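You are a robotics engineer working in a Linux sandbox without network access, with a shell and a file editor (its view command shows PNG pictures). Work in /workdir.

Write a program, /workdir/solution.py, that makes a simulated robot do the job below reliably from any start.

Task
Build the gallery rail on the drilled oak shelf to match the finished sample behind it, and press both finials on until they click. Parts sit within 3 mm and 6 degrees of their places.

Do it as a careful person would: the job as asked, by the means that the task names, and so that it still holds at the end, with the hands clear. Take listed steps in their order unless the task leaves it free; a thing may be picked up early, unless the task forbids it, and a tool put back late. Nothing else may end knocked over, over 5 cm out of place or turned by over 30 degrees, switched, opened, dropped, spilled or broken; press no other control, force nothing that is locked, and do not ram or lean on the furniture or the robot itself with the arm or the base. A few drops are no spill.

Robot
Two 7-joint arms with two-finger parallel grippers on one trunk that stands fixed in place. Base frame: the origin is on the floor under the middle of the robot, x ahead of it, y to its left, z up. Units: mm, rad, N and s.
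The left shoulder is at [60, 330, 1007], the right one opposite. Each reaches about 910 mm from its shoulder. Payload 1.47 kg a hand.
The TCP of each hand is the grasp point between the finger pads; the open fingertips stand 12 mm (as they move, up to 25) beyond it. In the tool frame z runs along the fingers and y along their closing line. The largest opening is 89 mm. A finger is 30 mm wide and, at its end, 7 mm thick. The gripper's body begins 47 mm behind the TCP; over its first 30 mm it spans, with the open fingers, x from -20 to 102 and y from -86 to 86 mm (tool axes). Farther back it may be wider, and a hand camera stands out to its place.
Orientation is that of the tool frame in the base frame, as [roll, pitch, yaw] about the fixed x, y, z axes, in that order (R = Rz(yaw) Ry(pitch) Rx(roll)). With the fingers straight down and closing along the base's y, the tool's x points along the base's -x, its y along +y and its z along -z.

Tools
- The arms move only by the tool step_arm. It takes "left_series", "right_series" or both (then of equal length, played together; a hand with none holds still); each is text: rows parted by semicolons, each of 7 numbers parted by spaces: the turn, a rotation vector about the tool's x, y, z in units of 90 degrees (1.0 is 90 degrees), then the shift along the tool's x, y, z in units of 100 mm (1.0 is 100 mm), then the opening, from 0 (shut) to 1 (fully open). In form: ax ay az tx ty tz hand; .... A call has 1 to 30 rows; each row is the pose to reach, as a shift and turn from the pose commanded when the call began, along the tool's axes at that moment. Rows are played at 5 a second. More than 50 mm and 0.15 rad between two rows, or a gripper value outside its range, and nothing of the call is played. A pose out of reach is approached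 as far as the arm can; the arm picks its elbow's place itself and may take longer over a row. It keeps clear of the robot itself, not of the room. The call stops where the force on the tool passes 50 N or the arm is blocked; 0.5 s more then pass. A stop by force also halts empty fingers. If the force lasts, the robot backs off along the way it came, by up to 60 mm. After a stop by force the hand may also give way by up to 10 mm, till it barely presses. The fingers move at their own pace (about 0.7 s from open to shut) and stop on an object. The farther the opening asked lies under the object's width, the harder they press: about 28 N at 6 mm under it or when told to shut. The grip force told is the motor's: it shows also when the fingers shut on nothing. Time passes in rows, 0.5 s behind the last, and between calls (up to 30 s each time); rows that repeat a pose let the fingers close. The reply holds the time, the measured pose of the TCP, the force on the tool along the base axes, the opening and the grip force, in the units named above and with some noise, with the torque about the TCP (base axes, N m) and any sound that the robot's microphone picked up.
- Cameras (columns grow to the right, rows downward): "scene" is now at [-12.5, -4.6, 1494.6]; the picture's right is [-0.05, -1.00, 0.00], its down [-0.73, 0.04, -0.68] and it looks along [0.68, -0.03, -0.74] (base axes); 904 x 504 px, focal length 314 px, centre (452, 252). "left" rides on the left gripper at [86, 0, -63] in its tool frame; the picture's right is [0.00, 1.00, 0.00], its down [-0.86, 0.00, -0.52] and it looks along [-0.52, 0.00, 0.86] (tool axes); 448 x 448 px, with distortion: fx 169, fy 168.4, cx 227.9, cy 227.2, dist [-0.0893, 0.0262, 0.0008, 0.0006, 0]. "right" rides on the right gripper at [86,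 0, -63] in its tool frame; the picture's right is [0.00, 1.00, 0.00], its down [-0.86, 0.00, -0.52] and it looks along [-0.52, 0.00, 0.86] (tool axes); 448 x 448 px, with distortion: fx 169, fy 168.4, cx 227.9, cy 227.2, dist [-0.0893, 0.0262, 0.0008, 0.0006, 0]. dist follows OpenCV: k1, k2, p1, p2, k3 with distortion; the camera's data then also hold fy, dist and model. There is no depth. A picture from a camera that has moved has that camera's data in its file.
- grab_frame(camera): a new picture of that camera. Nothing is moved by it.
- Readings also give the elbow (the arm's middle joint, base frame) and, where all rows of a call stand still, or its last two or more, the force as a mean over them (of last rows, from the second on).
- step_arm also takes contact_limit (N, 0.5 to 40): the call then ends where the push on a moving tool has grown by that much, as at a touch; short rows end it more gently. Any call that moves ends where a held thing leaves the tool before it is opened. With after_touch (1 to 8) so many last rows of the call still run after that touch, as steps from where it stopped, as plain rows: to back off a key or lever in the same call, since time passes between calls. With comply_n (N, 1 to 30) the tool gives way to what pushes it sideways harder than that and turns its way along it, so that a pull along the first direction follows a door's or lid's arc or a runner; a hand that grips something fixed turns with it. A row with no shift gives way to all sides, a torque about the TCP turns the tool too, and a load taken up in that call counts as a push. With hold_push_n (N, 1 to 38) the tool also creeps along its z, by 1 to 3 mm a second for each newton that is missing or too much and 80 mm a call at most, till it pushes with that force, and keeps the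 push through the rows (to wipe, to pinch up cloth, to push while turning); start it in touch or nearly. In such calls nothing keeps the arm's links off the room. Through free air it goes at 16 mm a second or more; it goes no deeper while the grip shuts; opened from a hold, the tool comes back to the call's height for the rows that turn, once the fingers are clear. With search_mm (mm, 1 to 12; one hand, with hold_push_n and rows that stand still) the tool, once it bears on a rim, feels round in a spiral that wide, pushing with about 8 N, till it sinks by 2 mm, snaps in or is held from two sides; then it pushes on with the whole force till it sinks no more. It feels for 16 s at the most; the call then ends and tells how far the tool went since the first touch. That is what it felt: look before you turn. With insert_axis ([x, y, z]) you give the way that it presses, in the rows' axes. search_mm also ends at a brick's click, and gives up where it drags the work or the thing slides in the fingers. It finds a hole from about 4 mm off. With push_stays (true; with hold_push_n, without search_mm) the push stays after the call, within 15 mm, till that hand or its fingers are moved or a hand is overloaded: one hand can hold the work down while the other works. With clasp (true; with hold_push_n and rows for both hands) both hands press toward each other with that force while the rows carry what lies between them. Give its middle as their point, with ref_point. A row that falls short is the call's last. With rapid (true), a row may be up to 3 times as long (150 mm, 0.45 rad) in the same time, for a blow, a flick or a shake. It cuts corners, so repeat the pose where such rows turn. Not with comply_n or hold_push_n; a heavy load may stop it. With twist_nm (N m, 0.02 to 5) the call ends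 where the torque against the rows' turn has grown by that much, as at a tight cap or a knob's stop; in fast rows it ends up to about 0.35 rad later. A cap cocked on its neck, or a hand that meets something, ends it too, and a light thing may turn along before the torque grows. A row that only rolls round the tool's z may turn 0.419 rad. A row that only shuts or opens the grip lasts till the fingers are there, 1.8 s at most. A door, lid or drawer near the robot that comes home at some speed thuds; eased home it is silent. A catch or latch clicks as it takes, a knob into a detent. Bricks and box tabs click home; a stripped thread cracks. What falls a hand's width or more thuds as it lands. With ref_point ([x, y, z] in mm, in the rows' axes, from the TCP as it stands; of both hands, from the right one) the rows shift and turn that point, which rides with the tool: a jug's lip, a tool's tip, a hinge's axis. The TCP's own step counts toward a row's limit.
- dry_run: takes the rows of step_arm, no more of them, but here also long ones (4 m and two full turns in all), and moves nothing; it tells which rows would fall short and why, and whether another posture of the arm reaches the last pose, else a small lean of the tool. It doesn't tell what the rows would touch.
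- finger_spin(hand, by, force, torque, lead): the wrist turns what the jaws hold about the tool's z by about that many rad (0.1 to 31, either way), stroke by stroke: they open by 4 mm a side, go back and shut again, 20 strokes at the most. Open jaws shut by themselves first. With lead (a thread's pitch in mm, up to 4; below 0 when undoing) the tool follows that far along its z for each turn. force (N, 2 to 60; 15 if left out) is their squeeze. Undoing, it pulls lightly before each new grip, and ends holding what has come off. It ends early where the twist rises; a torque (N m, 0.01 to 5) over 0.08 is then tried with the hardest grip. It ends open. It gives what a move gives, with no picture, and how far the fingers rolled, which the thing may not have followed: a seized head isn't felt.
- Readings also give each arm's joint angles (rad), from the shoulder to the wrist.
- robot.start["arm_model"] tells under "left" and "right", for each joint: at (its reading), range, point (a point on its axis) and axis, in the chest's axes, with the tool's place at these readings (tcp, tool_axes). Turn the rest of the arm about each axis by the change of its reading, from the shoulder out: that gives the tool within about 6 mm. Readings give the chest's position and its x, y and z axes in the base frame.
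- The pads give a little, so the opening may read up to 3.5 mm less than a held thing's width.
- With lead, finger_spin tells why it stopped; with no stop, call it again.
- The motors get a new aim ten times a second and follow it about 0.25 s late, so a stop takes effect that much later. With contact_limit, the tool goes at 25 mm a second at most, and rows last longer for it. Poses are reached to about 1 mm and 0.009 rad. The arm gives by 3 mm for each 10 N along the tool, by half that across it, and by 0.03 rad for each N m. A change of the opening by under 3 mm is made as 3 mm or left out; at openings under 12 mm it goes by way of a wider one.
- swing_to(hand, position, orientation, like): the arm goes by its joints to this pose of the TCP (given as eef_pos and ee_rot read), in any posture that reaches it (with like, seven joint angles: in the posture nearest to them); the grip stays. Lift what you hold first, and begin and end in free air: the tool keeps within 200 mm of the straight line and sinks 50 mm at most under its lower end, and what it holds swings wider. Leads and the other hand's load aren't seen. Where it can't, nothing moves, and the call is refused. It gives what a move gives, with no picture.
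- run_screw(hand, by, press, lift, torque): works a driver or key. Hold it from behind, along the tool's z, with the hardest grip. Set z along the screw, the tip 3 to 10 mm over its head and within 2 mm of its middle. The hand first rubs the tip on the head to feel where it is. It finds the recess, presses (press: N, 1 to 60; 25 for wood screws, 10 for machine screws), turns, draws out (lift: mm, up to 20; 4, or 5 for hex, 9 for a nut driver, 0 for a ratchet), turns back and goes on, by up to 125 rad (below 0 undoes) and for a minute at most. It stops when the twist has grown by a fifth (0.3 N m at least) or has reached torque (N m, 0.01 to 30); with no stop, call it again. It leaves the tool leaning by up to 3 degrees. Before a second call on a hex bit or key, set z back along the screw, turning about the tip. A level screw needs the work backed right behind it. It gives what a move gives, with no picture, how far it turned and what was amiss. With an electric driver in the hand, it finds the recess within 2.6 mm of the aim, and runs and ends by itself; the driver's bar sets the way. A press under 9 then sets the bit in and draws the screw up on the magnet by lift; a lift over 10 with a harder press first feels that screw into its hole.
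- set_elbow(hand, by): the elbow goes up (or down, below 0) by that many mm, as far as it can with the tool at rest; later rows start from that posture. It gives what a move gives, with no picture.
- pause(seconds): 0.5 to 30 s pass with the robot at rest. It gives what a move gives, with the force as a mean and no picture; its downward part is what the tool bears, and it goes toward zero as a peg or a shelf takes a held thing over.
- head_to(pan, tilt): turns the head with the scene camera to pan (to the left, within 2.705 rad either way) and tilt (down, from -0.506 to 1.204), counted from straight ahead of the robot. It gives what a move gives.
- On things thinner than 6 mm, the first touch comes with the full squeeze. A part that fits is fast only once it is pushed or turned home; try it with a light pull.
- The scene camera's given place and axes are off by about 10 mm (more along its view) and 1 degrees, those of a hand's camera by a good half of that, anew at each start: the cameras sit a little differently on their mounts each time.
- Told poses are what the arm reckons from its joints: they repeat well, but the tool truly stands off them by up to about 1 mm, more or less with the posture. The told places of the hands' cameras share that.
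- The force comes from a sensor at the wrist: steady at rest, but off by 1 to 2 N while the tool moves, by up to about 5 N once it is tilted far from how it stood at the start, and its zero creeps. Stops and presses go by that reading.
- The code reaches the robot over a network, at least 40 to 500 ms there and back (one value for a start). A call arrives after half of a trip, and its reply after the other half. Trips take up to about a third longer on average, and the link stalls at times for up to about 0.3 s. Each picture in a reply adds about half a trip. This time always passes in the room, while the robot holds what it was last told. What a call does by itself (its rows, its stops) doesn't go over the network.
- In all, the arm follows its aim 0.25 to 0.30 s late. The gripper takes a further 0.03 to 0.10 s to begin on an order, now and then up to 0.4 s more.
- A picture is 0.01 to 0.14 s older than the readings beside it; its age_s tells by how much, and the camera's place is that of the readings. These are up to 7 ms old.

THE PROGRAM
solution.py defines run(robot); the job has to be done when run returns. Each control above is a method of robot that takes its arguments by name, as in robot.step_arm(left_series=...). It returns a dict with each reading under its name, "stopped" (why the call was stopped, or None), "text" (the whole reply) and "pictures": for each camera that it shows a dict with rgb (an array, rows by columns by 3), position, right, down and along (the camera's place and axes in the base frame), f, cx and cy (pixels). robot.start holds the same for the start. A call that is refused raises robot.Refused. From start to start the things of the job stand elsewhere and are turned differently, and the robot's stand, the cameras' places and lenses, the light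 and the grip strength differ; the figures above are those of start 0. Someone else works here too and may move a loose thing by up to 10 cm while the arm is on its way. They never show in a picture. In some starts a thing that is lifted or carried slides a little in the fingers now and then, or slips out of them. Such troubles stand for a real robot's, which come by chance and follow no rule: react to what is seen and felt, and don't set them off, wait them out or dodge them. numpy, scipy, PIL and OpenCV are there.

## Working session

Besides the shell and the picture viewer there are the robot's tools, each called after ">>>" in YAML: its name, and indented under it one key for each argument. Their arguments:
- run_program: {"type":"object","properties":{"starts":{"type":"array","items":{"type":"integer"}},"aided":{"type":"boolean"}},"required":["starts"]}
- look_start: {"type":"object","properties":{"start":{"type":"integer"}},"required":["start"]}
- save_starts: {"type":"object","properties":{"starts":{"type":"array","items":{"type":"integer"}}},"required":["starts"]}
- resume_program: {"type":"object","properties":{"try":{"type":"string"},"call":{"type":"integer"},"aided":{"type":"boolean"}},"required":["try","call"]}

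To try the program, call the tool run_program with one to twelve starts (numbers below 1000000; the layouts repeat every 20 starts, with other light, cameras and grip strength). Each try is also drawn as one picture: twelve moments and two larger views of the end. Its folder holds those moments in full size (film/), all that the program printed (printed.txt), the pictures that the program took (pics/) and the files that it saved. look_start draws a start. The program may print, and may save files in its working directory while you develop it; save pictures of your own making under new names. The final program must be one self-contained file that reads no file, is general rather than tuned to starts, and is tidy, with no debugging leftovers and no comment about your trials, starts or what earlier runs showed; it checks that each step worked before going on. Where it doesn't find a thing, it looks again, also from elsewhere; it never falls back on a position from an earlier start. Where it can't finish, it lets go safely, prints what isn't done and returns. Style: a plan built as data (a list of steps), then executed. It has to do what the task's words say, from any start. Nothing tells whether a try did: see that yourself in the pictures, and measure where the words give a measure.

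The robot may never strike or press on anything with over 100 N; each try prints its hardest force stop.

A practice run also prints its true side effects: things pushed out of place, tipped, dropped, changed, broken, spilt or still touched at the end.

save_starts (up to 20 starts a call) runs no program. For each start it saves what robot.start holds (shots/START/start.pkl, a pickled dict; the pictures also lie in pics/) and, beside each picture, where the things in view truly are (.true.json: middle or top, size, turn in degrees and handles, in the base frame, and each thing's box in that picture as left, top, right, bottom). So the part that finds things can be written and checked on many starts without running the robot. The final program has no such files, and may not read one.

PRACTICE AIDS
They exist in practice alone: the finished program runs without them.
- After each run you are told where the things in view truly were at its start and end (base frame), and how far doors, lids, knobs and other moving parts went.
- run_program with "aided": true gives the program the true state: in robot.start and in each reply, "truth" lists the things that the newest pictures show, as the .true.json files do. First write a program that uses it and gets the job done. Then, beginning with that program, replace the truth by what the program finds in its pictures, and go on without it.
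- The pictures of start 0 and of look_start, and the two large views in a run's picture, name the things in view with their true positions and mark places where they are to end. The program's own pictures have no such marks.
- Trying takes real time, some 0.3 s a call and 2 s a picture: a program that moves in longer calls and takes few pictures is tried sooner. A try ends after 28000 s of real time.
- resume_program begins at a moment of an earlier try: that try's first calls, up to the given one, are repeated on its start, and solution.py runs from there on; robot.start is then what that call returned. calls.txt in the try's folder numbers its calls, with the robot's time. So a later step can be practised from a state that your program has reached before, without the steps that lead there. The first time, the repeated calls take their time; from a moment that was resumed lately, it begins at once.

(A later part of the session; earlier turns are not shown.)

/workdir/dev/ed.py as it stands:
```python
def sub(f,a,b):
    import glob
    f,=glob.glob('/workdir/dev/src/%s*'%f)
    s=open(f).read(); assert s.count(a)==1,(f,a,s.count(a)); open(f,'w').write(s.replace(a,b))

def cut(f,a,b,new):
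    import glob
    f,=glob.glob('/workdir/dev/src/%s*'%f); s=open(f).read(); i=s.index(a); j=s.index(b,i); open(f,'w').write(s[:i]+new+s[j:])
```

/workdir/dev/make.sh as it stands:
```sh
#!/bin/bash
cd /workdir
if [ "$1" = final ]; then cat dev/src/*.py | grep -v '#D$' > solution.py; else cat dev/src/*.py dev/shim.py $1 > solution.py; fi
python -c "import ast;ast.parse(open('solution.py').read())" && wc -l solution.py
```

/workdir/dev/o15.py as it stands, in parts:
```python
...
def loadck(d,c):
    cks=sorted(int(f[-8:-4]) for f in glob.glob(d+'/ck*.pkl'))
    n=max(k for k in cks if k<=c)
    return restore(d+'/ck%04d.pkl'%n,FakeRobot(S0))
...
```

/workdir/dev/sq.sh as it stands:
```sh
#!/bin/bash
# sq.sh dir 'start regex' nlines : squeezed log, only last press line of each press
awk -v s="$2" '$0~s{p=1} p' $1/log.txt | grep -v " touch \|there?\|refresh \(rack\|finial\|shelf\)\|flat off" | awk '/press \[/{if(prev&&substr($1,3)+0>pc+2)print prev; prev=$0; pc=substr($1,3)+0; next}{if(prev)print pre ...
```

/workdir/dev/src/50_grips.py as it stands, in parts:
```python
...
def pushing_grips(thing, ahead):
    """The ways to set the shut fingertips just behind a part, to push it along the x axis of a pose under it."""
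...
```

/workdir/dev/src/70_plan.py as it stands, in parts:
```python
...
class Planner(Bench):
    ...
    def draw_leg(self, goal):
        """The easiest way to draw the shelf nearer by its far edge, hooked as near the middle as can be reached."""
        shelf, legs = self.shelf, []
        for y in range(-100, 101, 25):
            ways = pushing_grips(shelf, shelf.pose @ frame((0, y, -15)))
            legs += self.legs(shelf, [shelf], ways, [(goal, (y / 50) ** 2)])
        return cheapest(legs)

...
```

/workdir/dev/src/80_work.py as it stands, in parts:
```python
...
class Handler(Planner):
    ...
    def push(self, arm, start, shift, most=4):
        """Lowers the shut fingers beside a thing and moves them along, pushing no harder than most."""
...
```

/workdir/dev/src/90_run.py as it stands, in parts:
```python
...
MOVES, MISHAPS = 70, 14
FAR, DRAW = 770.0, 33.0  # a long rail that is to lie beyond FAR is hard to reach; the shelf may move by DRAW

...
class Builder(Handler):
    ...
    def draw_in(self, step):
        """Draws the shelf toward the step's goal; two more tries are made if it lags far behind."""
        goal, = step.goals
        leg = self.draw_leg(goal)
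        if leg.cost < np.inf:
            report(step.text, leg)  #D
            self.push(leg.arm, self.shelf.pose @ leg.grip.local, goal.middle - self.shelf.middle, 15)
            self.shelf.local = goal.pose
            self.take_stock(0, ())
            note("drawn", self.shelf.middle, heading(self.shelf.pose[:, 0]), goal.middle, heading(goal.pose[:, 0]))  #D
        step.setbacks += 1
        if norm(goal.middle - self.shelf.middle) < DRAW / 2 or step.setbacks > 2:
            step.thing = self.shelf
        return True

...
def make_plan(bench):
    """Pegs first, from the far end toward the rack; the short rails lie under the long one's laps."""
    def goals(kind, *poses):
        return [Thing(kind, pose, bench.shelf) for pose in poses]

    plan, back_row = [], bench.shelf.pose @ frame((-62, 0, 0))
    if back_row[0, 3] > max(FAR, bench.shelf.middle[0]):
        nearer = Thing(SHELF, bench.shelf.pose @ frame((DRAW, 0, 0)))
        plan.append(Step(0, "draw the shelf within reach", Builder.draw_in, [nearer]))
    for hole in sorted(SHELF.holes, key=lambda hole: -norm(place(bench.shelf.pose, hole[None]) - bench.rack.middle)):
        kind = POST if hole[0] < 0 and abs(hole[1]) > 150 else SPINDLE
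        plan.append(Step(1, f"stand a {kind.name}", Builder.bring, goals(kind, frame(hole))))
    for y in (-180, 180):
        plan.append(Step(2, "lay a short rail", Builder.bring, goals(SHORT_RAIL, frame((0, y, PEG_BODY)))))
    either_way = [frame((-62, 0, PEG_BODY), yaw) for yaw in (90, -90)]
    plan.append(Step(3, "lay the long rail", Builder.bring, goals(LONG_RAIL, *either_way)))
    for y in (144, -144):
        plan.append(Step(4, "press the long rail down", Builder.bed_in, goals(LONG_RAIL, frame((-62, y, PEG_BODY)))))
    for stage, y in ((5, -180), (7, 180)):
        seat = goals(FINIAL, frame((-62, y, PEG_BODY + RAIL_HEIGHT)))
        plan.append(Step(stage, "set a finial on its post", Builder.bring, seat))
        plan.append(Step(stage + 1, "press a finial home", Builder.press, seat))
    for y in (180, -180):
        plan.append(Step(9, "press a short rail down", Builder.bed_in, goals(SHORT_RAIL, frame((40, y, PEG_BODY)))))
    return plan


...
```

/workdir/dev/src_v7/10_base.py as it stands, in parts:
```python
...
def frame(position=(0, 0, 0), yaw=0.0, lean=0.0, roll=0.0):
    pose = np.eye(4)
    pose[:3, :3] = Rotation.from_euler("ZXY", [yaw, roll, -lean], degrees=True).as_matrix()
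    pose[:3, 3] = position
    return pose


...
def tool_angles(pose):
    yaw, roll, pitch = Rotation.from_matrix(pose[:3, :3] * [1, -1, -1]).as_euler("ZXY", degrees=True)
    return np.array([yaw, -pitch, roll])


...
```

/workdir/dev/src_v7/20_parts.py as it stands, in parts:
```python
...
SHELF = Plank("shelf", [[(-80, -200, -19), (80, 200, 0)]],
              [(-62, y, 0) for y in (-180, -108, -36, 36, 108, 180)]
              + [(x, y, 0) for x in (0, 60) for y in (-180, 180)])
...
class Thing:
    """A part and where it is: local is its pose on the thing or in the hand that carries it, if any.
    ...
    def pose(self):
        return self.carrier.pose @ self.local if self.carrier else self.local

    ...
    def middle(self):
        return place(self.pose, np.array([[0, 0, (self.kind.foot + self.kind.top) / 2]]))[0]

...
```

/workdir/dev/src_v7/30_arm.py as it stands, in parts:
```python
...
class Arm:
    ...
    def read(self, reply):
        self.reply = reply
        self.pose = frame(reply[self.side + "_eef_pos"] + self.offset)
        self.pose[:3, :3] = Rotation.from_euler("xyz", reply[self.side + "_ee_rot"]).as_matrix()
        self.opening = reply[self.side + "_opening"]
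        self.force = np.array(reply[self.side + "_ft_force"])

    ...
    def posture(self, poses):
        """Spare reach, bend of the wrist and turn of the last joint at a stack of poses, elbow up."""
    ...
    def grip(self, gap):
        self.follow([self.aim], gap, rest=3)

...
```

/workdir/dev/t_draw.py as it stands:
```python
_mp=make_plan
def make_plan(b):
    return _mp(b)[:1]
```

>>> run_program:
  starts: [290,234,243]
  aided: true

```text
start 290: the program ran to its end; ended at 183 s after 95 calls; force stops 0; side effects: none; picture: runs/036_start290/film.png
truly, at the start (base frame, mm): drilled oak shelf middle [762.0, 59.0, 751.0], turned 83.0 degrees; turned spindle middle [676.0, 421.0, 781.0], turned -90.0 degrees; turned spindle middle [676.0, 385.0, 781.0], turned -90.0 degrees; turned spindle middle [676.0, 349.0, 781.0], turned -90.0 degrees; turned spindle middle [676.0, 313.0, 781.0], turned -90.0 degrees; turned spindle middle [724.0, 421.0, 781.0], turned -90.0 degrees; turned spindle middle [724.0, 385.0, 781.0], turned -90.0 degrees; turned spindle middle [724.0, 349.0, 781.0], turned -90.0 degrees; turned spindle middle [724.0, 313.0, 781.0], turned -90.0 degrees; dark corner post middle [676.0, 457.0, 788.0], turned -90.0 degrees; short top rail middle [741.0, -253.0, 747.0], turned -102.0 degrees; dark corner post middle [724.0, 457.0, 788.0], turned -90.0 degrees; short top rail middle [704.0, -343.0, 747.0], turned -95.0 degrees; long top rail middle [570.0, 107.0, 747.0], turned -93.0 degrees; dark finial middle [586.0, -249.0, 752.0], turned -66.0 degrees; dark finial middle [547.0, -208.0, 752.0], turned -105.0 degrees
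truly, at the end (base frame, mm): drilled oak shelf middle [737.0, 60.0, 751.0], turned 85.0 degrees; turned spindle middle [676.0, 421.0, 781.0], turned -90.0 degrees; turned spindle middle [676.0, 385.0, 781.0], turned -90.0 degrees; turned spindle middle [676.0, 349.0, 781.0], turned -90.0 degrees; turned spindle middle [676.0, 313.0, 781.0], turned -90.0 degrees; turned spindle middle [724.0, 421.0, 781.0], turned -90.0 degrees; turned spindle middle [724.0, 385.0, 781.0], turned -90.0 degrees; turned spindle middle [724.0, 349.0, 781.0], turned -90.0 degrees; turned spindle middle [724.0, 313.0, 781.0], turned -90.0 degrees; dark corner post middle [676.0, 457.0, 788.0], turned -90.0 degrees; short top rail middle [741.0, -253.0, 747.0], turned -102.0 degrees; dark corner post middle [724.0, 457.0, 788.0], turned -90.0 degrees; short top rail middle [704.0, -343.0, 747.0], turned -95.0 degrees; long top rail middle [570.0, 107.0, 747.0], turned -93.0 degrees; dark finial middle [586.0, -249.0, 752.0], turned -66.0 degrees; dark finial middle [547.0, -208.0, 752.0], turned -105.0 degrees

start 234: the program ran to its end; ended at 197 s after 91 calls; force stops 0; side effects: none; picture: runs/036_start234/film.png
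truly, at the start (base frame, mm): drilled oak shelf middle [767.0, 3.0, 751.0], turned 100.0 degrees; turned spindle middle [676.0, 371.0, 781.0], turned -90.0 degrees; turned spindle middle [676.0, 335.0, 781.0], turned -90.0 degrees; turned spindle middle [676.0, 299.0, 781.0], turned -90.0 degrees; turned spindle middle [676.0, 263.0, 781.0], turned -90.0 degrees; turned spindle middle [724.0, 371.0, 781.0], turned -90.0 degrees; turned spindle middle [724.0, 335.0, 781.0], turned -90.0 degrees; turned spindle middle [724.0, 299.0, 781.0], turned -90.0 degrees; turned spindle middle [724.0, 263.0, 781.0], turned -90.0 degrees; dark corner post middle [676.0, 407.0, 788.0], turned -90.0 degrees; short top rail middle [749.0, -309.0, 747.0], turned -92.0 degrees; dark corner post middle [724.0, 407.0, 788.0], turned -90.0 degrees; short top rail middle [725.0, -376.0, 747.0], turned -91.0 degrees; long top rail middle [564.0, -8.0, 747.0], turned -98.0 degrees; dark finial middle [595.0, -256.0, 752.0], turned -71.0 degrees; dark finial middle [580.0, -339.0, 752.0], turned -121.0 degrees
truly, at the end (base frame, mm): drilled oak shelf middle [745.0, -4.0, 751.0], turned 102.0 degrees; turned spindle middle [676.0, 371.0, 781.0], turned -90.0 degrees; turned spindle middle [676.0, 335.0, 781.0], turned -90.0 degrees; turned spindle middle [676.0, 299.0, 781.0], turned -90.0 degrees; turned spindle middle [676.0, 263.0, 781.0], turned -90.0 degrees; turned spindle middle [724.0, 371.0, 781.0], turned -90.0 degrees; turned spindle middle [724.0, 335.0, 781.0], turned -90.0 degrees; turned spindle middle [724.0, 299.0, 781.0], turned -90.0 degrees; turned spindle middle [724.0, 263.0, 781.0], turned -90.0 degrees; dark corner post middle [676.0, 407.0, 788.0], turned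 -90.0 degrees; short top rail middle [749.0, -309.0, 747.0], turned -92.0 degrees; dark corner post middle [724.0, 407.0, 788.0], turned -90.0 degrees; short top rail middle [725.0, -376.0, 747.0], turned -91.0 degrees; long top rail middle [564.0, -8.0, 747.0], turned -98.0 degrees; dark finial middle [595.0, -256.0, 752.0], turned -71.0 degrees; dark finial middle [580.0, -339.0, 752.0], turned -121.0 degrees

start 243: the program ran to its end; ended at 168 s after 91 calls; force stops 0; side effects: none; picture: runs/036_start243/film.png
truly, at the start (base frame, mm): drilled oak shelf middle [729.0, -3.0, 751.0], turned 99.0 degrees; turned spindle middle [676.0, 421.0, 781.0], turned -90.0 degrees; turned spindle middle [676.0, 385.0, 781.0], turned -90.0 degrees; turned spindle middle [676.0, 349.0, 781.0], turned -90.0 degrees; turned spindle middle [676.0, 313.0, 781.0], turned -90.0 degrees; turned spindle middle [724.0, 421.0, 781.0], turned -90.0 degrees; turned spindle middle [724.0, 385.0, 781.0], turned -90.0 degrees; turned spindle middle [724.0, 349.0, 781.0], turned -90.0 degrees; turned spindle middle [724.0, 313.0, 781.0], turned -90.0 degrees; dark corner post middle [676.0, 457.0, 788.0], turned -90.0 degrees; short top rail middle [739.0, -263.0, 747.0], turned -91.0 degrees; dark corner post middle [724.0, 457.0, 788.0], turned -90.0 degrees; short top rail middle [763.0, -344.0, 747.0], turned -60.0 degrees; long top rail middle [551.0, -8.0, 747.0], turned -100.0 degrees; dark finial middle [556.0, -226.0, 752.0], turned -85.0 degrees; dark finial middle [554.0, -267.0, 752.0], turned -83.0 degrees
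truly, at the end (base frame, mm): drilled oak shelf middle [708.0, -7.0, 751.0], turned 100.0 degrees; turned spindle middle [676.0, 421.0, 781.0], turned -90.0 degrees; turned spindle middle [676.0, 385.0, 781.0], turned -90.0 degrees; turned spindle middle [676.0, 349.0, 781.0], turned -90.0 degrees; turned spindle middle [676.0, 313.0, 781.0], turned -90.0 degrees; turned spindle middle [724.0, 421.0, 781.0], turned -90.0 degrees; turned spindle middle [724.0, 385.0, 781.0], turned -90.0 degrees; turned spindle middle [724.0, 349.0, 781.0], turned -90.0 degrees; turned spindle middle [724.0, 313.0, 781.0], turned -90.0 degrees; dark corner post middle [676.0, 457.0, 788.0], turned -90.0 degrees; short top rail middle [739.0, -263.0, 747.0], turned -91.0 degrees; dark corner post middle [724.0, 457.0, 788.0], turned -90.0 degrees; short top rail middle [763.0, -344.0, 747.0], turned -60.0 degrees; long top rail middle [551.0, -8.0, 747.0], turned -100.0 degrees; dark finial middle [556.0, -226.0, 752.0], turned -85.0 degrees; dark finial middle [554.0, -267.0, 752.0], turned -83.0 degrees
```

```bash
cd /workdir; for s in 290 234 243; do echo == $s; grep -A8 "===== draw" runs/036_start$s/log.txt | cut -c1-200; grep drawn runs/036_start$s/log.txt; done; cat dev/mv.py; python dev/mv.py runs/036_start290 64 72 | cut -c1-220
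```

```text
== 290
[c64 v27 t125] ===== draw the shelf within reach 1.93 left [759.77  58.3  751.53] [-7.57 34.89  0.16] grip [-91.35 -25.    18.06] 0 -> [727.06  62.65 751.6 ] [-7.57 34.89  0.16]
[c91 v36 t175] refresh shelf [ 8.49 -3.78 -0.19 -0.21 -0.07  2.34] 0.96
[c91 v36 t175] refresh rack [ 0.24  0.08  0.88  0.19  0.29 -0.01] 0.88
[c91 v36 t175]    there? spindle [674.23 312.64 758.13] [1.17 1.51 1.32 1.23]
[c91 v36 t175]    there? spindle [674.42 348.64 758.13] [1.32 1.78 1.24 1.62]
[c91 v36 t175]    there? spindle [674.61 384.64 758.13] [1.09 1.83 1.36 1.38]
[c91 v36 t175]    there? spindle [674.79 420.64 758.14] [1.24 1.77 1.63 1.31]
[c91 v36 t175]    there? post [674.98 456.64 758.14] [1.94 2.14 3.1 ]
[c91 v36 t175]    there? spindle [722.23 312.39 758.13] [1.19 1.61 1.45 1.42 1.23]
[c91 v36 t175] drawn [735.56  58.86 751.6 ] 174.77 [727.06  62.65 751.6 ] 172.43
== 234
[c60 v27 t132] ===== draw the shelf within reach 2.65 left [767.43   2.76 751.97] [10.42 44.93 -0.01] grip [-91.17 -27.33  17.33] 0 -> [734.98  -3.21 752.01] [10.42 44.93 -0.01]
[c87 v36 t188] refresh shelf [10.4  -1.11 -0.23  0.02 -0.17  1.62] 0.99
[c87 v36 t188] refresh rack [-0.46 -0.44  0.11 -0.13  0.17 -0.12] 0.99
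[c87 v36 t188]    there? spindle [675.79 262.81 758.53] [1.36 1.27 1.64]
[c87 v36 t188]    there? spindle [675.78 298.81 758.53] [1.67 1.26 1.61]
[c87 v36 t188]    there? spindle [675.77 334.81 758.53] [1.33 1.62 1.39 1.52]
[c87 v36 t188]    there? spindle [675.77 370.81 758.52] [1.42 1.55 1.47 1.51]
[c87 v36 t188]    there? post [675.76 406.81 758.52] [1.62 1.69 3.36]
[c87 v36 t188]    there? spindle [723.79 262.82 758.53] [1.58 1.65 1.54 1.55 1.54]
[c87 v36 t188] drawn [745.38  -4.32 752.01] -167.96 [734.98  -3.21 752.01] -169.58
== 243
[c60 v27 t112] ===== draw the shelf within reach 1.28 left [729.21  -3.5  751.88] [ 8.58 35.07 -0.01] grip [-91.35 -25.    18.06] 0 -> [696.58  -8.42 751.83] [ 8.58 35.07 -0.01]
[c87 v36 t160] refresh shelf [11.44  1.28  0.17 -0.06  0.24  1.44] 0.98
[c87 v36 t160] refresh rack [-0.51 -0.11  0.31 -0.14  0.03  0.01] 0.99
[c87 v36 t160]    there? spindle [676.17 312.99 758.28] [1.25 1.33 1.32 1.6 ]
[c87 v36 t160]    there? spindle [676.16 348.99 758.28] [1.85 1.58 1.67 1.6 ]
[c87 v36 t160]    there? spindle [676.15 384.99 758.28] [1.93 1.57 1.63]
[c87 v36 t160]    there? spindle [676.14 420.99 758.28] [1.69 1.53 1.46]
[c87 v36 t160]    there? post [676.13 456.99 758.28] [1.86 2.07 2.53]
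[c87 v36 t160]    there? spindle [724.17 313.01 758.28] [1.56 1.45 1.67 1.61]
[c87 v36 t160] drawn [708.02  -7.14 751.83] -169.98 [696.58  -8.42 751.83] -171.42
import sys,pickle,numpy as np
np.set_printoptions(precision=2,suppress=True,linewidth=200)
M=pickle.load(open(sys.argv[1]+'/moves.pkl','rb'))
a,b=int(sys.argv[2]),int(sys.argv[3]); full=len(sys.argv)>4
for c,name,kw,d in M:
    if a<=c<=b:
        s='left' if ('left_series' in kw or kw.get('hand')=='left') else 'right'
        n=kw.get(s+'_series','').count(';')+1
        print(c,name,s,'rows',n,{k:v for k,v in kw.items() if 'series' not in k},'t',d['time'],'pos',d[s+'_eef_pos'],'F',d[s+'_ft_force'],'T',d[s+'_wrist_torque'],'op',d[s+'_opening'],'stop',d['stopped'])
        if full: print('    ',[l for l in d['text'].split('\n') if not l.startswith(('left_','right_','chest','head','time'))], d[s+'_joint angles'])
65 step_arm right rows 2 {} t 129.4 pos [549.5, -292.1, 925.0] F [0.5, -0.2, 0.0] T [0.05, 0.08, 0.01] op 88.9 stop None
66 swing_to right rows 1 {'hand': 'right', 'position': [430.0, -450.0, 986.9], 'orientation': [3.141592653589793, 0, 0], 'like': [-0.3, -0.3, 0.0, 2.3, 0.0, 1.1, -0.3]} t 131.1 pos [429.9, -450.4, 987.6] F [0.6, 0.1, -0.
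67 step_arm left rows 19 {} t 137.0 pos [852.2, 71.6, 834.3] F [0.5, 0.4, 0.5] T [-0.03, 0.14, -0.05] op 0.0 stop None
68 step_arm left rows 12 {'contact_limit': 4} t 140.1 pos [852.7, 70.8, 779.2] F [0.7, 0.1, 0.3] T [0.0, 0.14, -0.01] op 0.0 stop None
69 step_arm left rows 11 {'contact_limit': 15} t 143.2 pos [817.3, 76.7, 787.3] F [0.9, 0.1, 0.8] T [0.0, 0.18, -0.03] op 0.0 stop stopped in row 11 (left hand): the force on the tool changed by as much as was asked; the
70 step_arm left rows 1 {} t 144.1 pos [820.3, 75.8, 787.1] F [0.8, 0.3, 0.4] T [-0.03, 0.14, -0.03] op 0.0 stop None
71 step_arm left rows 2 {} t 145.3 pos [820.8, 76.4, 842.2] F [0.8, 0.2, 0.3] T [-0.03, 0.14, -0.03] op 0.0 stop None
72 step_arm left rows 10 {} t 147.9 pos [673.3, 105.2, 862.0] F [0.6, 0.0, 0.3] T [0.02, 0.11, 0.0] op 88.9 stop None
```

```bash
cd /workdir; python dev/mv.py runs/036_start290 69 69 1 | cut -c1-900; python dev/mv.py runs/036_start234 63 67 | cut -c1-420;  python dev/mv.py runs/036_start243 63 67 | cut -c1-420
```

```text
69 step_arm left rows 11 {'contact_limit': 15} t 143.2 pos [817.3, 76.7, 787.3] F [0.9, 0.1, 0.8] T [0.0, 0.18, -0.03] op 0.0 stop stopped in row 11 (left hand): the force on the tool changed by as much as was asked; the commanded pose now lies on the row's line, as far along as the tool got
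     ["left joints allow a turn about the tool's z of: [3.84, -3.316]", "stopped in row 11 (left hand): the force on the tool changed by as much as was asked; the commanded pose now lies on the row's line, as far along as the tool got"] [0.34, 1.063, -0.026, 1.189, -0.347, 0.29, 0.508]
63 step_arm left rows 20 {} t 144.6 pos [852.6, 47.1, 834.4] F [-0.5, 0.4, 0.3] T [-0.04, -0.04, -0.05] op 0.0 stop None
64 step_arm left rows 12 {'contact_limit': 4} t 147.9 pos [852.3, 47.6, 778.0] F [-0.6, 0.4, -0.2] T [-0.05, -0.09, -0.05] op 0.0 stop None
65 step_arm left rows 11 {'contact_limit': 15} t 150.9 pos [814.9, 40.4, 784.8] F [2.1, 1.1, 5.4] T [-0.03, -0.16, -0.05] op 0.0 stop None
66 step_arm left rows 1 {} t 152.0 pos [816.5, 40.7, 783.3] F [2.6, 0.0, 3.3] T [0.02, -0.19, 0.02] op 0.0 stop None
67 step_arm left rows 2 {} t 153.2 pos [814.4, 40.7, 831.7] F [-0.7, 0.5, -0.4] T [-0.04, -0.09, -0.06] op 0.0 stop None
63 step_arm left rows 19 {} t 123.5 pos [815.5, 34.6, 833.1] F [0.5, -1.1, 0.4] T [0.13, 0.08, 0.11] op 0.0 stop None
64 step_arm left rows 11 {'contact_limit': 4} t 126.3 pos [815.3, 35.0, 778.8] F [0.5, -0.9, -0.1] T [0.12, 0.04, 0.08] op 0.0 stop None
65 step_arm left rows 11 {'contact_limit': 15} t 129.1 pos [781.8, 32.1, 788.1] F [10.4, 1.2, 6.3] T [0.08, -0.2, 0.11] op 0.0 stop None
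66 step_arm left rows 1 {} t 129.9 pos [782.1, 31.9, 788.1] F [4.6, 2.6, 8.3] T [0.1, -0.03, 0.08] op 0.0 stop None
67 step_arm left rows 2 {} t 131.1 pos [778.1, 29.0, 833.9] F [0.4, -0.9, 0.5] T [0.11, 0.03, 0.08] op 0.0 stop None
```

View /workdir/runs/036_start290/film.png

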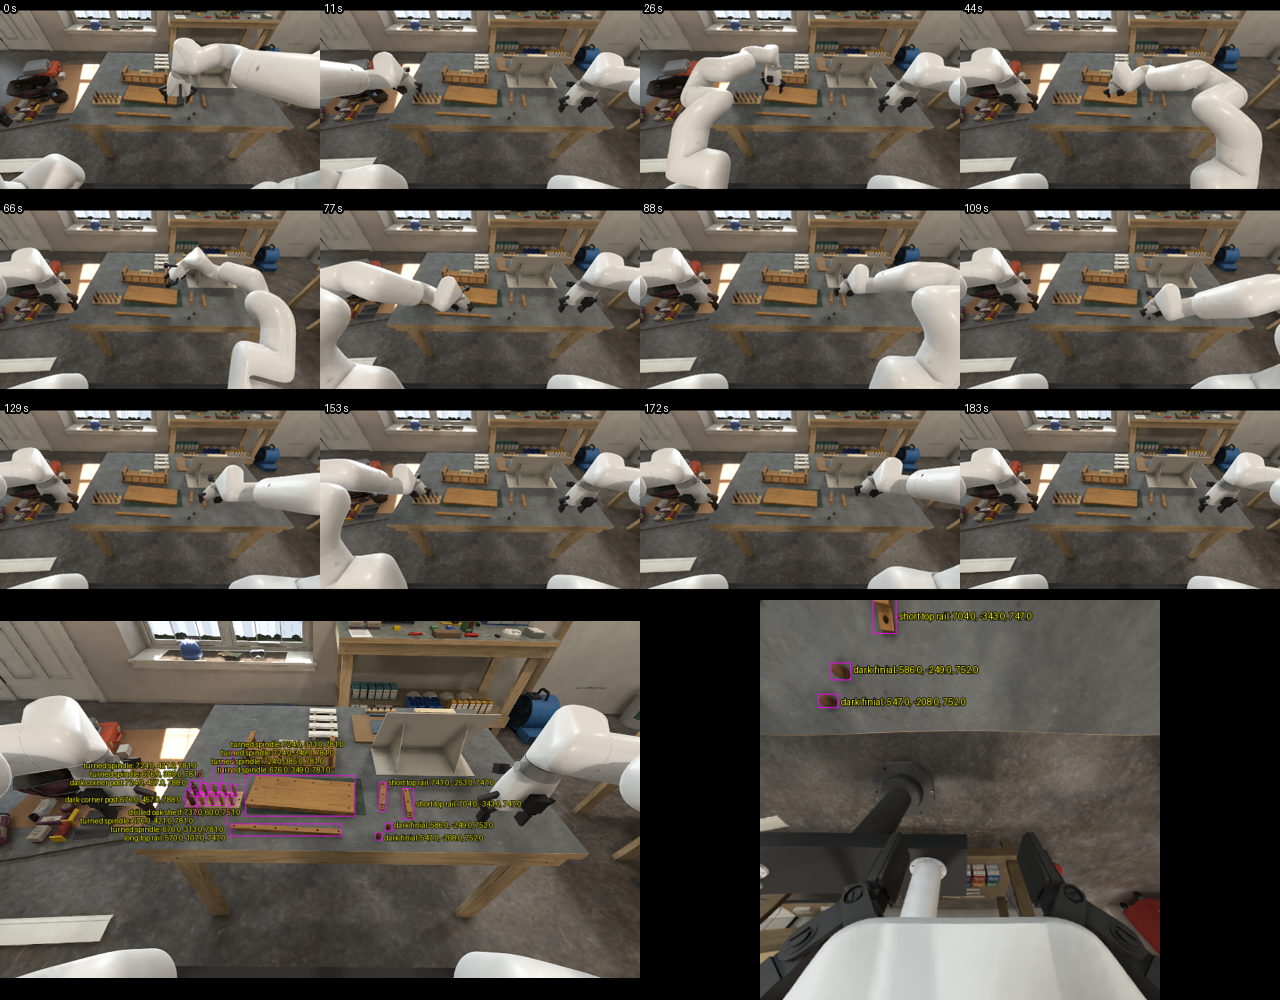

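```bash
cd /workdir; cat > /tmp/e.py <<'E'
exec(open('dev/ed.py').read())
sub('70','''        """The easiest way to draw the shelf nearer by its far edge, hooked as near the middle as can be reached."""
        shelf, legs = self.shelf, []
        for y in range(-100, 101, 25):
            ways = pushing_grips(shelf, shelf.pose @ frame((0, y, -15)))
            legs += self.legs(shelf, [shelf], ways, [(goal, (y / 50) ** 2)])''','''        """The easiest way to draw the shelf by its far edge, best hooked a little toward its nearer end."""
        shelf, legs = self.shelf, []
        best = -30 * np.sign(shelf.pose[0, 1])
        for y in range(-105, 106, 15):
            ways = pushing_grips(shelf, shelf.pose @ frame((0, y, -17)))
            legs += self.legs(shelf, [shelf], ways, [(goal, ((y - best) / 35) ** 2)])''')
sub('90','''            self.push(leg.arm, self.shelf.pose @ leg.grip.local, goal.middle - self.shelf.middle, 15)''',
'''            shift = (goal.middle - self.shelf.middle) @ goal.pose[:3, 0] + GIVE
            self.push(leg.arm, self.shelf.pose @ leg.grip.local, shift * goal.pose[:3, 0], 25)''')
sub('90','''FAR, DRAW = 770.0, 33.0  # a long rail that is to lie beyond FAR is hard to reach; the shelf may move by DRAW''',
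'''FAR, DRAW = 770.0, 32.0  # a long rail that is to lie beyond FAR is hard to reach, so the shelf is drawn nearer
GIVE = 9.0  # of the arm, as it draws the shelf''')
E
python /tmp/e.py; dev/make.sh dev/t_draw.py; cd dev; cat > o36.py <<'E'
exec(open('/workdir/dev/o15.py').read().split("if __name__")[0])
import glob,time
for s in ('290','234','243'):
    d='/workdir/runs/035_start'+s
    c=int(sorted(glob.glob(d+'/ck*.pkl'))[0][-8:-4])
    b=loadck(d,c); sh=b.shelf
    goal=Thing(SHELF, sh.pose@frame((32,0,0))); t=time.time()
    leg=b.draw_leg(goal); T=sh.pose@leg.grip.local
    print(s,'%.2f'%leg.cost,leg.arm.side,T[:3,3],tool_angles(T),leg.grip.local[:3,3],np.array(leg.arm.posture(T)),time.time()-t)
E
timeout 550 python o36.py
```

```text
1999 solution.py
290 2.67 left [850.84  33.47 776.96] [-7.57 34.87  0.18] [-93.5   12.67  16.06] [ 0.68 35.75 23.52] 0.9404129981994629
234 2.09 left [851.42  63.97 776.4 ] [10.42 45.    0.02] [-93.82 -45.    15.33] [13.88 28.88 71.44] 1.0192413330078125
243 1.02 left [817.3   39.94 777.31] [ 8.55 35.01  0.01] [-93.5  -30.    16.06] [19.89 33.58 56.81] 1.412137746810913
```

>>> run_program:
  starts: [290,234,243,270]
  aided: true

```text
start 290: the program ran to its end; ended at 185 s after 95 calls; force stops 0; side effects: none; picture: runs/037_start290/film.png
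truly, at the start (base frame, mm): drilled oak shelf middle [762.0, 59.0, 751.0], turned 83.0 degrees; turned spindle middle [676.0, 421.0, 781.0], turned -90.0 degrees; turned spindle middle [676.0, 385.0, 781.0], turned -90.0 degrees; turned spindle middle [676.0, 349.0, 781.0], turned -90.0 degrees; turned spindle middle [676.0, 313.0, 781.0], turned -90.0 degrees; turned spindle middle [724.0, 421.0, 781.0], turned -90.0 degrees; turned spindle middle [724.0, 385.0, 781.0], turned -90.0 degrees; turned spindle middle [724.0, 349.0, 781.0], turned -90.0 degrees; turned spindle middle [724.0, 313.0, 781.0], turned -90.0 degrees; dark corner post middle [676.0, 457.0, 788.0], turned -90.0 degrees; short top rail middle [741.0, -253.0, 747.0], turned -102.0 degrees; dark corner post middle [724.0, 457.0, 788.0], turned -90.0 degrees; short top rail middle [704.0, -343.0, 747.0], turned -95.0 degrees; long top rail middle [570.0, 107.0, 747.0], turned -93.0 degrees; dark finial middle [586.0, -249.0, 752.0], turned -66.0 degrees; dark finial middle [547.0, -208.0, 752.0], turned -105.0 degrees
truly, at the end (base frame, mm): drilled oak shelf middle [731.0, 65.0, 751.0], turned 81.0 degrees; turned spindle middle [676.0, 421.0, 781.0], turned -90.0 degrees; turned spindle middle [676.0, 385.0, 781.0], turned -90.0 degrees; turned spindle middle [676.0, 349.0, 781.0], turned -90.0 degrees; turned spindle middle [676.0, 313.0, 781.0], turned -90.0 degrees; turned spindle middle [724.0, 421.0, 781.0], turned -90.0 degrees; turned spindle middle [724.0, 385.0, 781.0], turned -90.0 degrees; turned spindle middle [724.0, 349.0, 781.0], turned -90.0 degrees; turned spindle middle [724.0, 313.0, 781.0], turned -90.0 degrees; dark corner post middle [676.0, 457.0, 788.0], turned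 -90.0 degrees; short top rail middle [741.0, -253.0, 747.0], turned -102.0 degrees; dark corner post middle [724.0, 457.0, 788.0], turned -90.0 degrees; short top rail middle [704.0, -343.0, 747.0], turned -95.0 degrees; long top rail middle [570.0, 107.0, 747.0], turned -93.0 degrees; dark finial middle [586.0, -249.0, 752.0], turned -66.0 degrees; dark finial middle [547.0, -208.0, 752.0], turned -105.0 degrees

start 234: the program ran to its end; ended at 196 s after 91 calls; force stops 0; side effects: none; picture: runs/037_start234/film.png
truly, at the start (base frame, mm): drilled oak shelf middle [767.0, 3.0, 751.0], turned 100.0 degrees; turned spindle middle [676.0, 371.0, 781.0], turned -90.0 degrees; turned spindle middle [676.0, 335.0, 781.0], turned -90.0 degrees; turned spindle middle [676.0, 299.0, 781.0], turned -90.0 degrees; turned spindle middle [676.0, 263.0, 781.0], turned -90.0 degrees; turned spindle middle [724.0, 371.0, 781.0], turned -90.0 degrees; turned spindle middle [724.0, 335.0, 781.0], turned -90.0 degrees; turned spindle middle [724.0, 299.0, 781.0], turned -90.0 degrees; turned spindle middle [724.0, 263.0, 781.0], turned -90.0 degrees; dark corner post middle [676.0, 407.0, 788.0], turned -90.0 degrees; short top rail middle [749.0, -309.0, 747.0], turned -92.0 degrees; dark corner post middle [724.0, 407.0, 788.0], turned -90.0 degrees; short top rail middle [725.0, -376.0, 747.0], turned -91.0 degrees; long top rail middle [564.0, -8.0, 747.0], turned -98.0 degrees; dark finial middle [595.0, -256.0, 752.0], turned -71.0 degrees; dark finial middle [580.0, -339.0, 752.0], turned -121.0 degrees
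truly, at the end (base frame, mm): drilled oak shelf middle [746.0, -8.0, 751.0], turned 106.0 degrees; turned spindle middle [676.0, 371.0, 781.0], turned -90.0 degrees; turned spindle middle [676.0, 335.0, 781.0], turned -90.0 degrees; turned spindle middle [676.0, 299.0, 781.0], turned -90.0 degrees; turned spindle middle [676.0, 263.0, 781.0], turned -90.0 degrees; turned spindle middle [724.0, 371.0, 781.0], turned -90.0 degrees; turned spindle middle [724.0, 335.0, 781.0], turned -90.0 degrees; turned spindle middle [724.0, 299.0, 781.0], turned -90.0 degrees; turned spindle middle [724.0, 263.0, 781.0], turned -90.0 degrees; dark corner post middle [676.0, 407.0, 788.0], turned -90.0 degrees; short top rail middle [749.0, -309.0, 747.0], turned -92.0 degrees; dark corner post middle [724.0, 407.0, 788.0], turned -90.0 degrees; short top rail middle [725.0, -376.0, 747.0], turned -91.0 degrees; long top rail middle [564.0, -8.0, 747.0], turned -98.0 degrees; dark finial middle [595.0, -256.0, 752.0], turned -71.0 degrees; dark finial middle [580.0, -339.0, 752.0], turned -121.0 degrees

start 243: the program ran to its end; ended at 167 s after 91 calls; force stops 0; side effects: none; picture: runs/037_start243/film.png
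truly, at the start (base frame, mm): drilled oak shelf middle [729.0, -3.0, 751.0], turned 99.0 degrees; turned spindle middle [676.0, 421.0, 781.0], turned -90.0 degrees; turned spindle middle [676.0, 385.0, 781.0], turned -90.0 degrees; turned spindle middle [676.0, 349.0, 781.0], turned -90.0 degrees; turned spindle middle [676.0, 313.0, 781.0], turned -90.0 degrees; turned spindle middle [724.0, 421.0, 781.0], turned -90.0 degrees; turned spindle middle [724.0, 385.0, 781.0], turned -90.0 degrees; turned spindle middle [724.0, 349.0, 781.0], turned -90.0 degrees; turned spindle middle [724.0, 313.0, 781.0], turned -90.0 degrees; dark corner post middle [676.0, 457.0, 788.0], turned -90.0 degrees; short top rail middle [739.0, -263.0, 747.0], turned -91.0 degrees; dark corner post middle [724.0, 457.0, 788.0], turned -90.0 degrees; short top rail middle [763.0, -344.0, 747.0], turned -60.0 degrees; long top rail middle [551.0, -8.0, 747.0], turned -100.0 degrees; dark finial middle [556.0, -226.0, 752.0], turned -85.0 degrees; dark finial middle [554.0, -267.0, 752.0], turned -83.0 degrees
truly, at the end (base frame, mm): drilled oak shelf middle [702.0, -8.0, 751.0], turned 101.0 degrees; turned spindle middle [676.0, 421.0, 781.0], turned -90.0 degrees; turned spindle middle [676.0, 385.0, 781.0], turned -90.0 degrees; turned spindle middle [676.0, 349.0, 781.0], turned -90.0 degrees; turned spindle middle [676.0, 313.0, 781.0], turned -90.0 degrees; turned spindle middle [724.0, 421.0, 781.0], turned -90.0 degrees; turned spindle middle [724.0, 385.0, 781.0], turned -90.0 degrees; turned spindle middle [724.0, 349.0, 781.0], turned -90.0 degrees; turned spindle middle [724.0, 313.0, 781.0], turned -90.0 degrees; dark corner post middle [676.0, 457.0, 788.0], turned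 -90.0 degrees; short top rail middle [739.0, -263.0, 747.0], turned -91.0 degrees; dark corner post middle [724.0, 457.0, 788.0], turned -90.0 degrees; short top rail middle [763.0, -344.0, 747.0], turned -60.0 degrees; long top rail middle [549.0, -8.0, 747.0], turned -99.0 degrees; dark finial middle [556.0, -226.0, 752.0], turned -85.0 degrees; dark finial middle [554.0, -267.0, 752.0], turned -83.0 degrees

start 270: the program ran to its end; ended at 210 s after 95 calls; force stops 0; side effects: none; picture: runs/037_start270/film.png
truly, at the start (base frame, mm): drilled oak shelf middle [762.0, 59.0, 751.0], turned 83.0 degrees; turned spindle middle [676.0, 421.0, 781.0], turned -90.0 degrees; turned spindle middle [676.0, 385.0, 781.0], turned -90.0 degrees; turned spindle middle [676.0, 349.0, 781.0], turned -90.0 degrees; turned spindle middle [676.0, 313.0, 781.0], turned -90.0 degrees; turned spindle middle [724.0, 421.0, 781.0], turned -90.0 degrees; turned spindle middle [724.0, 385.0, 781.0], turned -90.0 degrees; turned spindle middle [724.0, 349.0, 781.0], turned -90.0 degrees; turned spindle middle [724.0, 313.0, 781.0], turned -90.0 degrees; dark corner post middle [676.0, 457.0, 788.0], turned -90.0 degrees; short top rail middle [741.0, -253.0, 747.0], turned -102.0 degrees; dark corner post middle [724.0, 457.0, 788.0], turned -90.0 degrees; short top rail middle [704.0, -343.0, 747.0], turned -95.0 degrees; long top rail middle [570.0, 107.0, 747.0], turned -93.0 degrees; dark finial middle [586.0, -249.0, 752.0], turned -66.0 degrees; dark finial middle [547.0, -208.0, 752.0], turned -105.0 degrees
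truly, at the end (base frame, mm): drilled oak shelf middle [733.0, 63.0, 751.0], turned 82.0 degrees; turned spindle middle [676.0, 421.0, 781.0], turned -90.0 degrees; turned spindle middle [676.0, 385.0, 781.0], turned -90.0 degrees; turned spindle middle [676.0, 349.0, 781.0], turned -90.0 degrees; turned spindle middle [676.0, 313.0, 781.0], turned -90.0 degrees; turned spindle middle [724.0, 421.0, 781.0], turned -90.0 degrees; turned spindle middle [724.0, 385.0, 781.0], turned -90.0 degrees; turned spindle middle [724.0, 349.0, 781.0], turned -90.0 degrees; turned spindle middle [724.0, 313.0, 781.0], turned -90.0 degrees; dark corner post middle [676.0, 457.0, 788.0], turned -90.0 degrees; short top rail middle [741.0, -253.0, 747.0], turned -102.0 degrees; dark corner post middle [724.0, 457.0, 788.0], turned -90.0 degrees; short top rail middle [704.0, -343.0, 747.0], turned -95.0 degrees; long top rail middle [570.0, 107.0, 747.0], turned -93.0 degrees; dark finial middle [586.0, -249.0, 752.0], turned -66.0 degrees; dark finial middle [547.0, -208.0, 752.0], turned -105.0 degrees
```

```bash
cd /workdir; cat > /tmp/e.py <<'E'
exec(open('dev/ed.py').read())
sub('90','''    plan, back_row = [], bench.shelf.pose @ frame((-62, 0, 0))
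    if back_row[0, 3] > max(FAR, bench.shelf.middle[0]):
        nearer = Thing(SHELF, bench.shelf.pose @ frame((DRAW, 0, 0)))
''','''    plan, excess = [], (bench.shelf.pose @ frame((-62, 0, 0)))[0, 3] - FAR
    if excess > 10 and bench.shelf.pose[0, 0] < 0:
        nearer = Thing(SHELF, bench.shelf.pose @ frame((min(excess, DRAW), 0, 0)))
''')
sub('90','FAR, DRAW = 770.0, 32.0','FAR, DRAW = 775.0, 32.0')
E
python /tmp/e.py; dev/make.sh; dev/sq.sh runs/035_start234 '===== lay the long' 75 150
```

```text
1996 solution.py
[c467 v83 t951] ===== lay the long rail 3.25 left [563.64 -8.03 747.43] [-98.14 44.88 -0.01] grip [115.14 -0. 30.35] 36.00 -> [828.66 13.66 814.06] [-
[c471 v84 t964] refresh long rail [0.01 0.01 -0.41 -0.12 0.02 -0.09] 0.94
[c479 v84 t977] gripped 20.00 [0.3 0. 0.3] [-0.57 -0.02 0.18 -0.16 -0.08 0.27]
[c482 v85 t981] in hand [-0.29 0.11 -0.27 0. -0.05 -0.03] 0.98 at [668.66 -95.91 759.97]
[c487 v86 t991] put [0. 0.] from [0.29 0.17 21.22 -0.05 0.02 -0.15]
[c489 v86 t997] put at [0. -1.11 3.12 -0.13 0.02 -0.01] 20.00
[c492 v86 t1002] eased [1.05 1.51 -0. ] [0.87 -1.24 3.32 -0.17 0.02 -0.08] [-1. 0.4 3.1]
[c493 v86 t1003] eased [0.43 -2.36 0. ] [-1.53 -1.14 3.82 -0.13 0.02 -0.01] [-0.5 0.9 1.5]
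[c504 v86 t1026] press [90. 0. -30.] [-1.67 -0.58 0. ] [-0.32 0.31 6.4 ] [-0.3 0.6 7.5] 0.00
[c506 v86 t1029] TROUBLE the long rail stands proud
[c530 v95 t1074] ===== lay the long rail 3.59 left [828.24 13.83 814.06] [-79.6 44.98 -0. ] grip [151.14 -0. 30.35] 36.00 -> [828.24 13.83 814.06] [-7
[c534 v96 t1088] refresh long rail [-0.1 0.39 0.41 0.01 0. -0.03] 0.98
[c540 v96 t1098] gripped 20.00 [0.5 -0.3 0. ] [-0.36 -0.04 -0.08 -0.21 0.06 -0.22]
[c543 v97 t1103] in hand [-0.37 0.19 0.58 0.17 0.1 -0.14] 0.95 at [646.23 37.1 758.27]
[c548 v98 t1114] put [0. 0.] from [0.16 0.34 21.79 -0.02 -0.02 -0.14]
[c550 v98 t1121] put at [0.38 -0.03 1.94 -0.18 0.15 -0.21] 20.00
[c553 v98 t1126] eased [1.05 1.51 -0. ] [2.07 -1.14 1.64 -0.18 0.03 -0.21] [-0.7 -0.2 3.8]
[c566 v98 t1149] press [90. 0. -30.] [-2.5 -2.99 0. ] [-0.75 0.13 14.9 ] [-0.7 0. 8.6] 0.00
[c568 v98 t1152] TROUBLE the long rail stands proud
[c598 v110 t1212] lead long rail 0.65 [821.28 -5.86 829.99 98.83 -3.49] -> 0.54 [824.42 15.46 820.66] [-0.06 0. 1. ] rough
[c606 v113 t1227] lead long rail 0.57 [816.02 30.36 829.19 100.41 2.55] -> 0.45 [825.37 13.62 823.29] [-0.01 0. -1. ] rough
[c606 v113 t1227] FOUND long rail [827.72 13.56 814.06] seat
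[c606 v113 t1227] ===== clear away 4.76 left [827.72 13.56 814.06] [-79.63 44.98 -0. ] grip [-151.14 0. 30.35] 36.00 -> [595. 25. 747.06] [-90. 45. 0.
[c613 v114 t1245] gripped 20.00 [0.4 0.4 0.8] [0.35 -0.05 -0.13 -0.2 0.05 0.11]
[c624 v117 t1266] fit 0.94 [0. -0. 1. 739.68]
[c624 v117 t1266] laid 1.00 [594.63 26.26 747.08] [0. -0. 1.] False
[c624 v117 t1266] ===== lay the long rail 3.25 left [594.63 26.26 747.08] [-90.13 45.01 -0.01] grip [-151.14 -0. 30.35] 36.00 -> [828.35 13.73 814.06]
[c626 v118 t1276] refresh long rail [0.21 -0.11 -0.25 0.02 0. 0.09] 0.93
[c631 v118 t1284] gripped 20.00 [0.7 0. 0.8] [0.22 -0.54 0.18 -0.12 -0.01 0.1 ]
[c634 v119 t1288] in hand [-0.2 -0.39 0.19 -0.15 0.02 0.2 ] 0.95 at [648.47 37.24 761.1 ]
[c638 v120 t1296] put [0. 0.] from [0.21 -0.36 20.47 0.19 0.14 -0. ]
[c642 v120 t1305] put at [0.04 0.57 0.02 0.28 -0.15 -0.03] 20.00
[c643 v120 t1307] eased [1.04 1.51 -0. ] [-0.32 1.09 0.32 0.19 -0.15 -0.12] [-0.5 -0.6 2.2]
[c656 v120 t1332] press [90. 0. -30.] [-1.66 -0.07 -6. ] [-0. -0.05 0.2 ] [-1. -1. 7.3] 0.00
[c670 v120 t1358] press [-70. -0. 20.] [-0.92 -0.37 -6. ] [-0.57 0.36 0.52] [1.2 -0.1 7.2] 0.00
[c672 v120 t1361] ===== set a finial on its post 0.39 left [594.76 -256.58 751.81] [-45.15 20. -0.01] grip [3.79 -6.59 30.71] 35.00 -> [795.6 190.54 8
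[c679 v121 t1376] gripped 17.90 [0.1 0.6 0.1] [-0.48 0.23 0.01 -0.12 -0.12 0.05]
[c682 v122 t1384] in hand [-0.09 0.02 -0.05 -0. -0.04 -0. ] 0.50 at [771.45 250.54 769.52]
[c687 v123 t1392] put [0. 0.] from [-0.33 0.17 13.45 -0.01 -0.16 -0.17]
[c689 v123 t1397] put at [-0.54 -0.19 1.26 0.01 -0.09 -0.15] 17.90
[c705 v124 t1425] press [-80. 0. 15.] [-3.5 0.23 -15. ] [-0.72 0.15 -1.68] [1.1 0.9 13.9] 11.60
[c706 v124 t1427] extra {'heard': 'snap'}
[c706 v124 t1427] STOP stopped in row 3 (left hand): the held thing left the tool; the commanded pose is now the 
[c706 v124 t1427] press [-80. 0. 15.] [-1.2 -0.18 0.83] [0.08 -1.25 0.62] [-0.6 0.3 3. ] 10.00
[c708 v124 t1429] ===== set a finial on its post 1.00 right [580.63 -338.97 752.76] [51.93 34.99 0.01] grip [-3.05 -5.29 31.16] 35.00 -> [861.06 -163.
[c717 v125 t1448] gripped 18.50 [0.4 0.3 0.7] [0.45 -0.42 0.27 -0.02 0.02 0.06]
[c720 v126 t1454] in hand [-0.14 -0.19 -0.05 0.02 0.01 0.02] 0.49 at [656.45 16.9 766.24]
[c727 v127 t1466] put [0. 0.] from [0.17 0.27 13.78 -0.03 -0.26 -0.05]
[c729 v127 t1472] put at [-0.3 0.85 2.3 0.07 -0.32 -0.05] 18.50
[c745 v128 t1498] press [-60. -0. 30.] [-3.38 -0.69 -15. ] [-0.19 0.63 -1.36] [0.4 0.5 13.5] 11.20
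[c746 v128 t1500] extra {'heard': 'snap'}
[c746 v128 t1500] press [-60. -0. 30.] [-4.08 -1.17 -18. ] [-0.49 -0.47 -1.96] [-0.4 0.4 15.9] 11.60
[c759 v128 t1527] press [90. -0. -10.] [-2.16 -0.13 -9. ] [0.22 -0.49 -0.33] [-1.4 -1.3 9.6] 0.00
[c772 v128 t1551] press [10. -0. 0.] [-1.3 0.2 -6. ] [0.35 -0.25 -0.08] [-1.3 1.2 7.8] 0.00
```

```bash
cd /workdir; cat dev/tr.py; python dev/tr.py runs/035_start234 'long top,short top,post' 85 100 | cut -c1-260
```

```text
import pickle,sys,numpy as np
d=sys.argv[1]; pat=sys.argv[2].split(','); a,b=int(sys.argv[3]),int(sys.argv[4]); last={}
for n in range(a,b+1):
    try: r=pickle.load(open('%s/v%03d.pkl'%(d,n),'rb'))
    except FileNotFoundError: break
    T=r['truth']; T=T['things'] if isinstance(T,dict) else T
    out=[]
    for t in T:
        if any(p in t['name'] for p in pat):
            key=(t['name'],tuple(t['centre']),t.get('tilt'))
            if key not in last: last[key]=1; out.append('%s %s t%s y%s'%(t['name'].split()[-1] if 'rail' not in t['name'] else t['name'].split()[0],t['centre'],t.get('tilt'),t.get('yaw')))
    if out: print('v%d c%d'%(n,r['calls']),'; '.join(out))
v85 c484 post [861.0, -163.0, 791.0] t0 y160.0; short [734.0, 180.0, 814.0] t0 y100.0; post [796.0, 191.0, 791.0] t0 y-170.0; short [800.0, -174.0, 814.0] t0 y100.0; long [827.0, 12.0, 862.0] t0 y-80.0
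v86 c512 short [735.0, 180.0, 814.0] t0 y100.0; long [828.0, 14.0, 814.0] t0 y-80.0
v96 c543 long [647.0, 38.0, 758.0] t0 y-80.0
v97 c545 long [828.0, 14.0, 860.0] t0 y-80.0
v98 c574 short [735.0, 181.0, 814.0] t1 y101.0; post [796.0, 192.0, 791.0] t1 y-172.0; long [826.0, 16.0, 822.0] t3 y-81.0
```

```bash
cd /workdir; for s in 243 263 260 266; do echo == $s; grep -B7 TROUBLE runs/035_start$s/log.txt | grep -v "there?\| touch " | sed 's/  */ /g; s/\[ /[/g' | cut -c1-170; done
```

```text
== 243
[c344 v70 t586] put at [0.4 0.1 -0.3 0.22 -0.11 0.06] 12.80
[c348 v71 t591] ===== lay a short rail 2.74 right [764.18 -344.41 747.24] [29.68 15.01 0. ] grip [-36.49 0. 30.12] 36.00 -> [714.16 66.86 768.25] [68.6 15.02 0. ]
[c352 v72 t604] refresh short rail [-0.55 0.03 -0.26 -0. -0. -0.04] 0.99
[c358 v72 t612] gripped 19.90 [-0.4 0.2 0.6] [0.16 -0.35 -0.34 0.66 0.17 0.24]
[c361 v73 t618] in hand [0. -0.16 -0.01 0. 0. -0.01] 0.01 at [593.9 -51.82 763. ]
[c361 v73 t618] in hand, slack [-3.08 -0.15 0.88 0.01 13.74 -0.02] 0.07
[c361 v73 t618] TROUBLE the short rail does not sit in the fingers as it should
== 263
[c365 v70 t621] put [0. 0.] from [-0.21 0.14 13.37 -0.11 -0.1 -0.06]
[c367 v70 t626] put at [0.07 0.6 -0.13 0. -0.08 0.02] 12.80
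[c371 v71 t632] ===== lay a short rail 2.68 right [763.69 -343.58 746.78] [29.8 15.07 0. ] grip [-36.49 0. 30.12] 36.00 -> [713.31 67.51 767.74] [68.29 15.05 -0. ]
[c375 v72 t646] refresh short rail [0.06 -0.48 -0.75 -0. 0.01 -0.2 ] 0.99
[c379 v72 t652] touched at 10.77 [-0.3 -0.7 -0.1]
[c379 v72 t652] TROUBLE the fingers did not get hold of the short rail
== 260
[c379 v68 t599] put [0. 0.] from [-0.26 -0.23 13.8 -0.25 -0.14 0.02]
[c381 v68 t604] put at [-0.07 -0.06 -0.01 -0.14 -0.06 -0.01] 19.10
[c385 v69 t608] ===== lay a short rail 0.03 right [754.96 -304.74 747.46] [8.76 15.03 0. ] grip [3.51 0. 30.12] 36.00 -> [745.05 -189.64 814.18] [0.03 15.11 0.08]
[c389 v70 t616] refresh short rail [-0.06 -0.36 -0.91 -0. 0.01 0.06] 0.94
[c393 v70 t621] touched at 11.23 [-0.5 -0.5 0.4]
[c393 v70 t621] TROUBLE the fingers did not get hold of the short rail
== 266
[c245 v51 t491] in hand, slack [2.14 -0.06 -2.24 0.01 -0.49 0. ] 0.96
[c247 v52 t495] refresh shelf [0.08 0.31 -0.02 0.06 -0.03 0.03] 0.99
[c252 v52 t506] put [-0. -3.6] from [3.25 -0.97 14.01 0.08 -0.16 -0.07]
[c257 v53 t516] in hand [0.04 -0.06 0.1 0.03 -0.15 0.02] 0.93 at [636.51 -112.93 804.32]
[c257 v53 t516] in hand, slack [-0.63 -0.02 1. 0.17 -0.17 0.01] 0.94
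[c259 v54 t520] refresh shelf [-0.16 -0.1 0.15 0.09 0.01 -0.01] 0.99
[c265 v54 t532] put [2.55 -2.55] from [3.34 1.29 14.03 -0.13 0.21 -0.09]
[c267 v54 t538] TROUBLE the spindle would not go onto its place
--
[c754 v133 t1396] put [0. 0.] from [-0.16 0.31 13.6 -0. -0.01 -0.25]
[c758 v133 t1404] put at [-0.27 0.29 -0.2 -0. -0.01 -0.25] 19.20
[c762 v134 t1409] ===== lay a short rail 0.08 right [769.31 -212.5 748.24] [3.77 15.03 0.01] grip [3.51 0. 30.12] 36.00 -> [738.18 -136.69 814.74] [0.94 15.04 -0.05]
[c766 v135 t1417] refresh short rail [0. 0. -0. 0. -0. -0.] 0.00
[c766 v135 t1417] TROUBLE the short rail is not where it was
```

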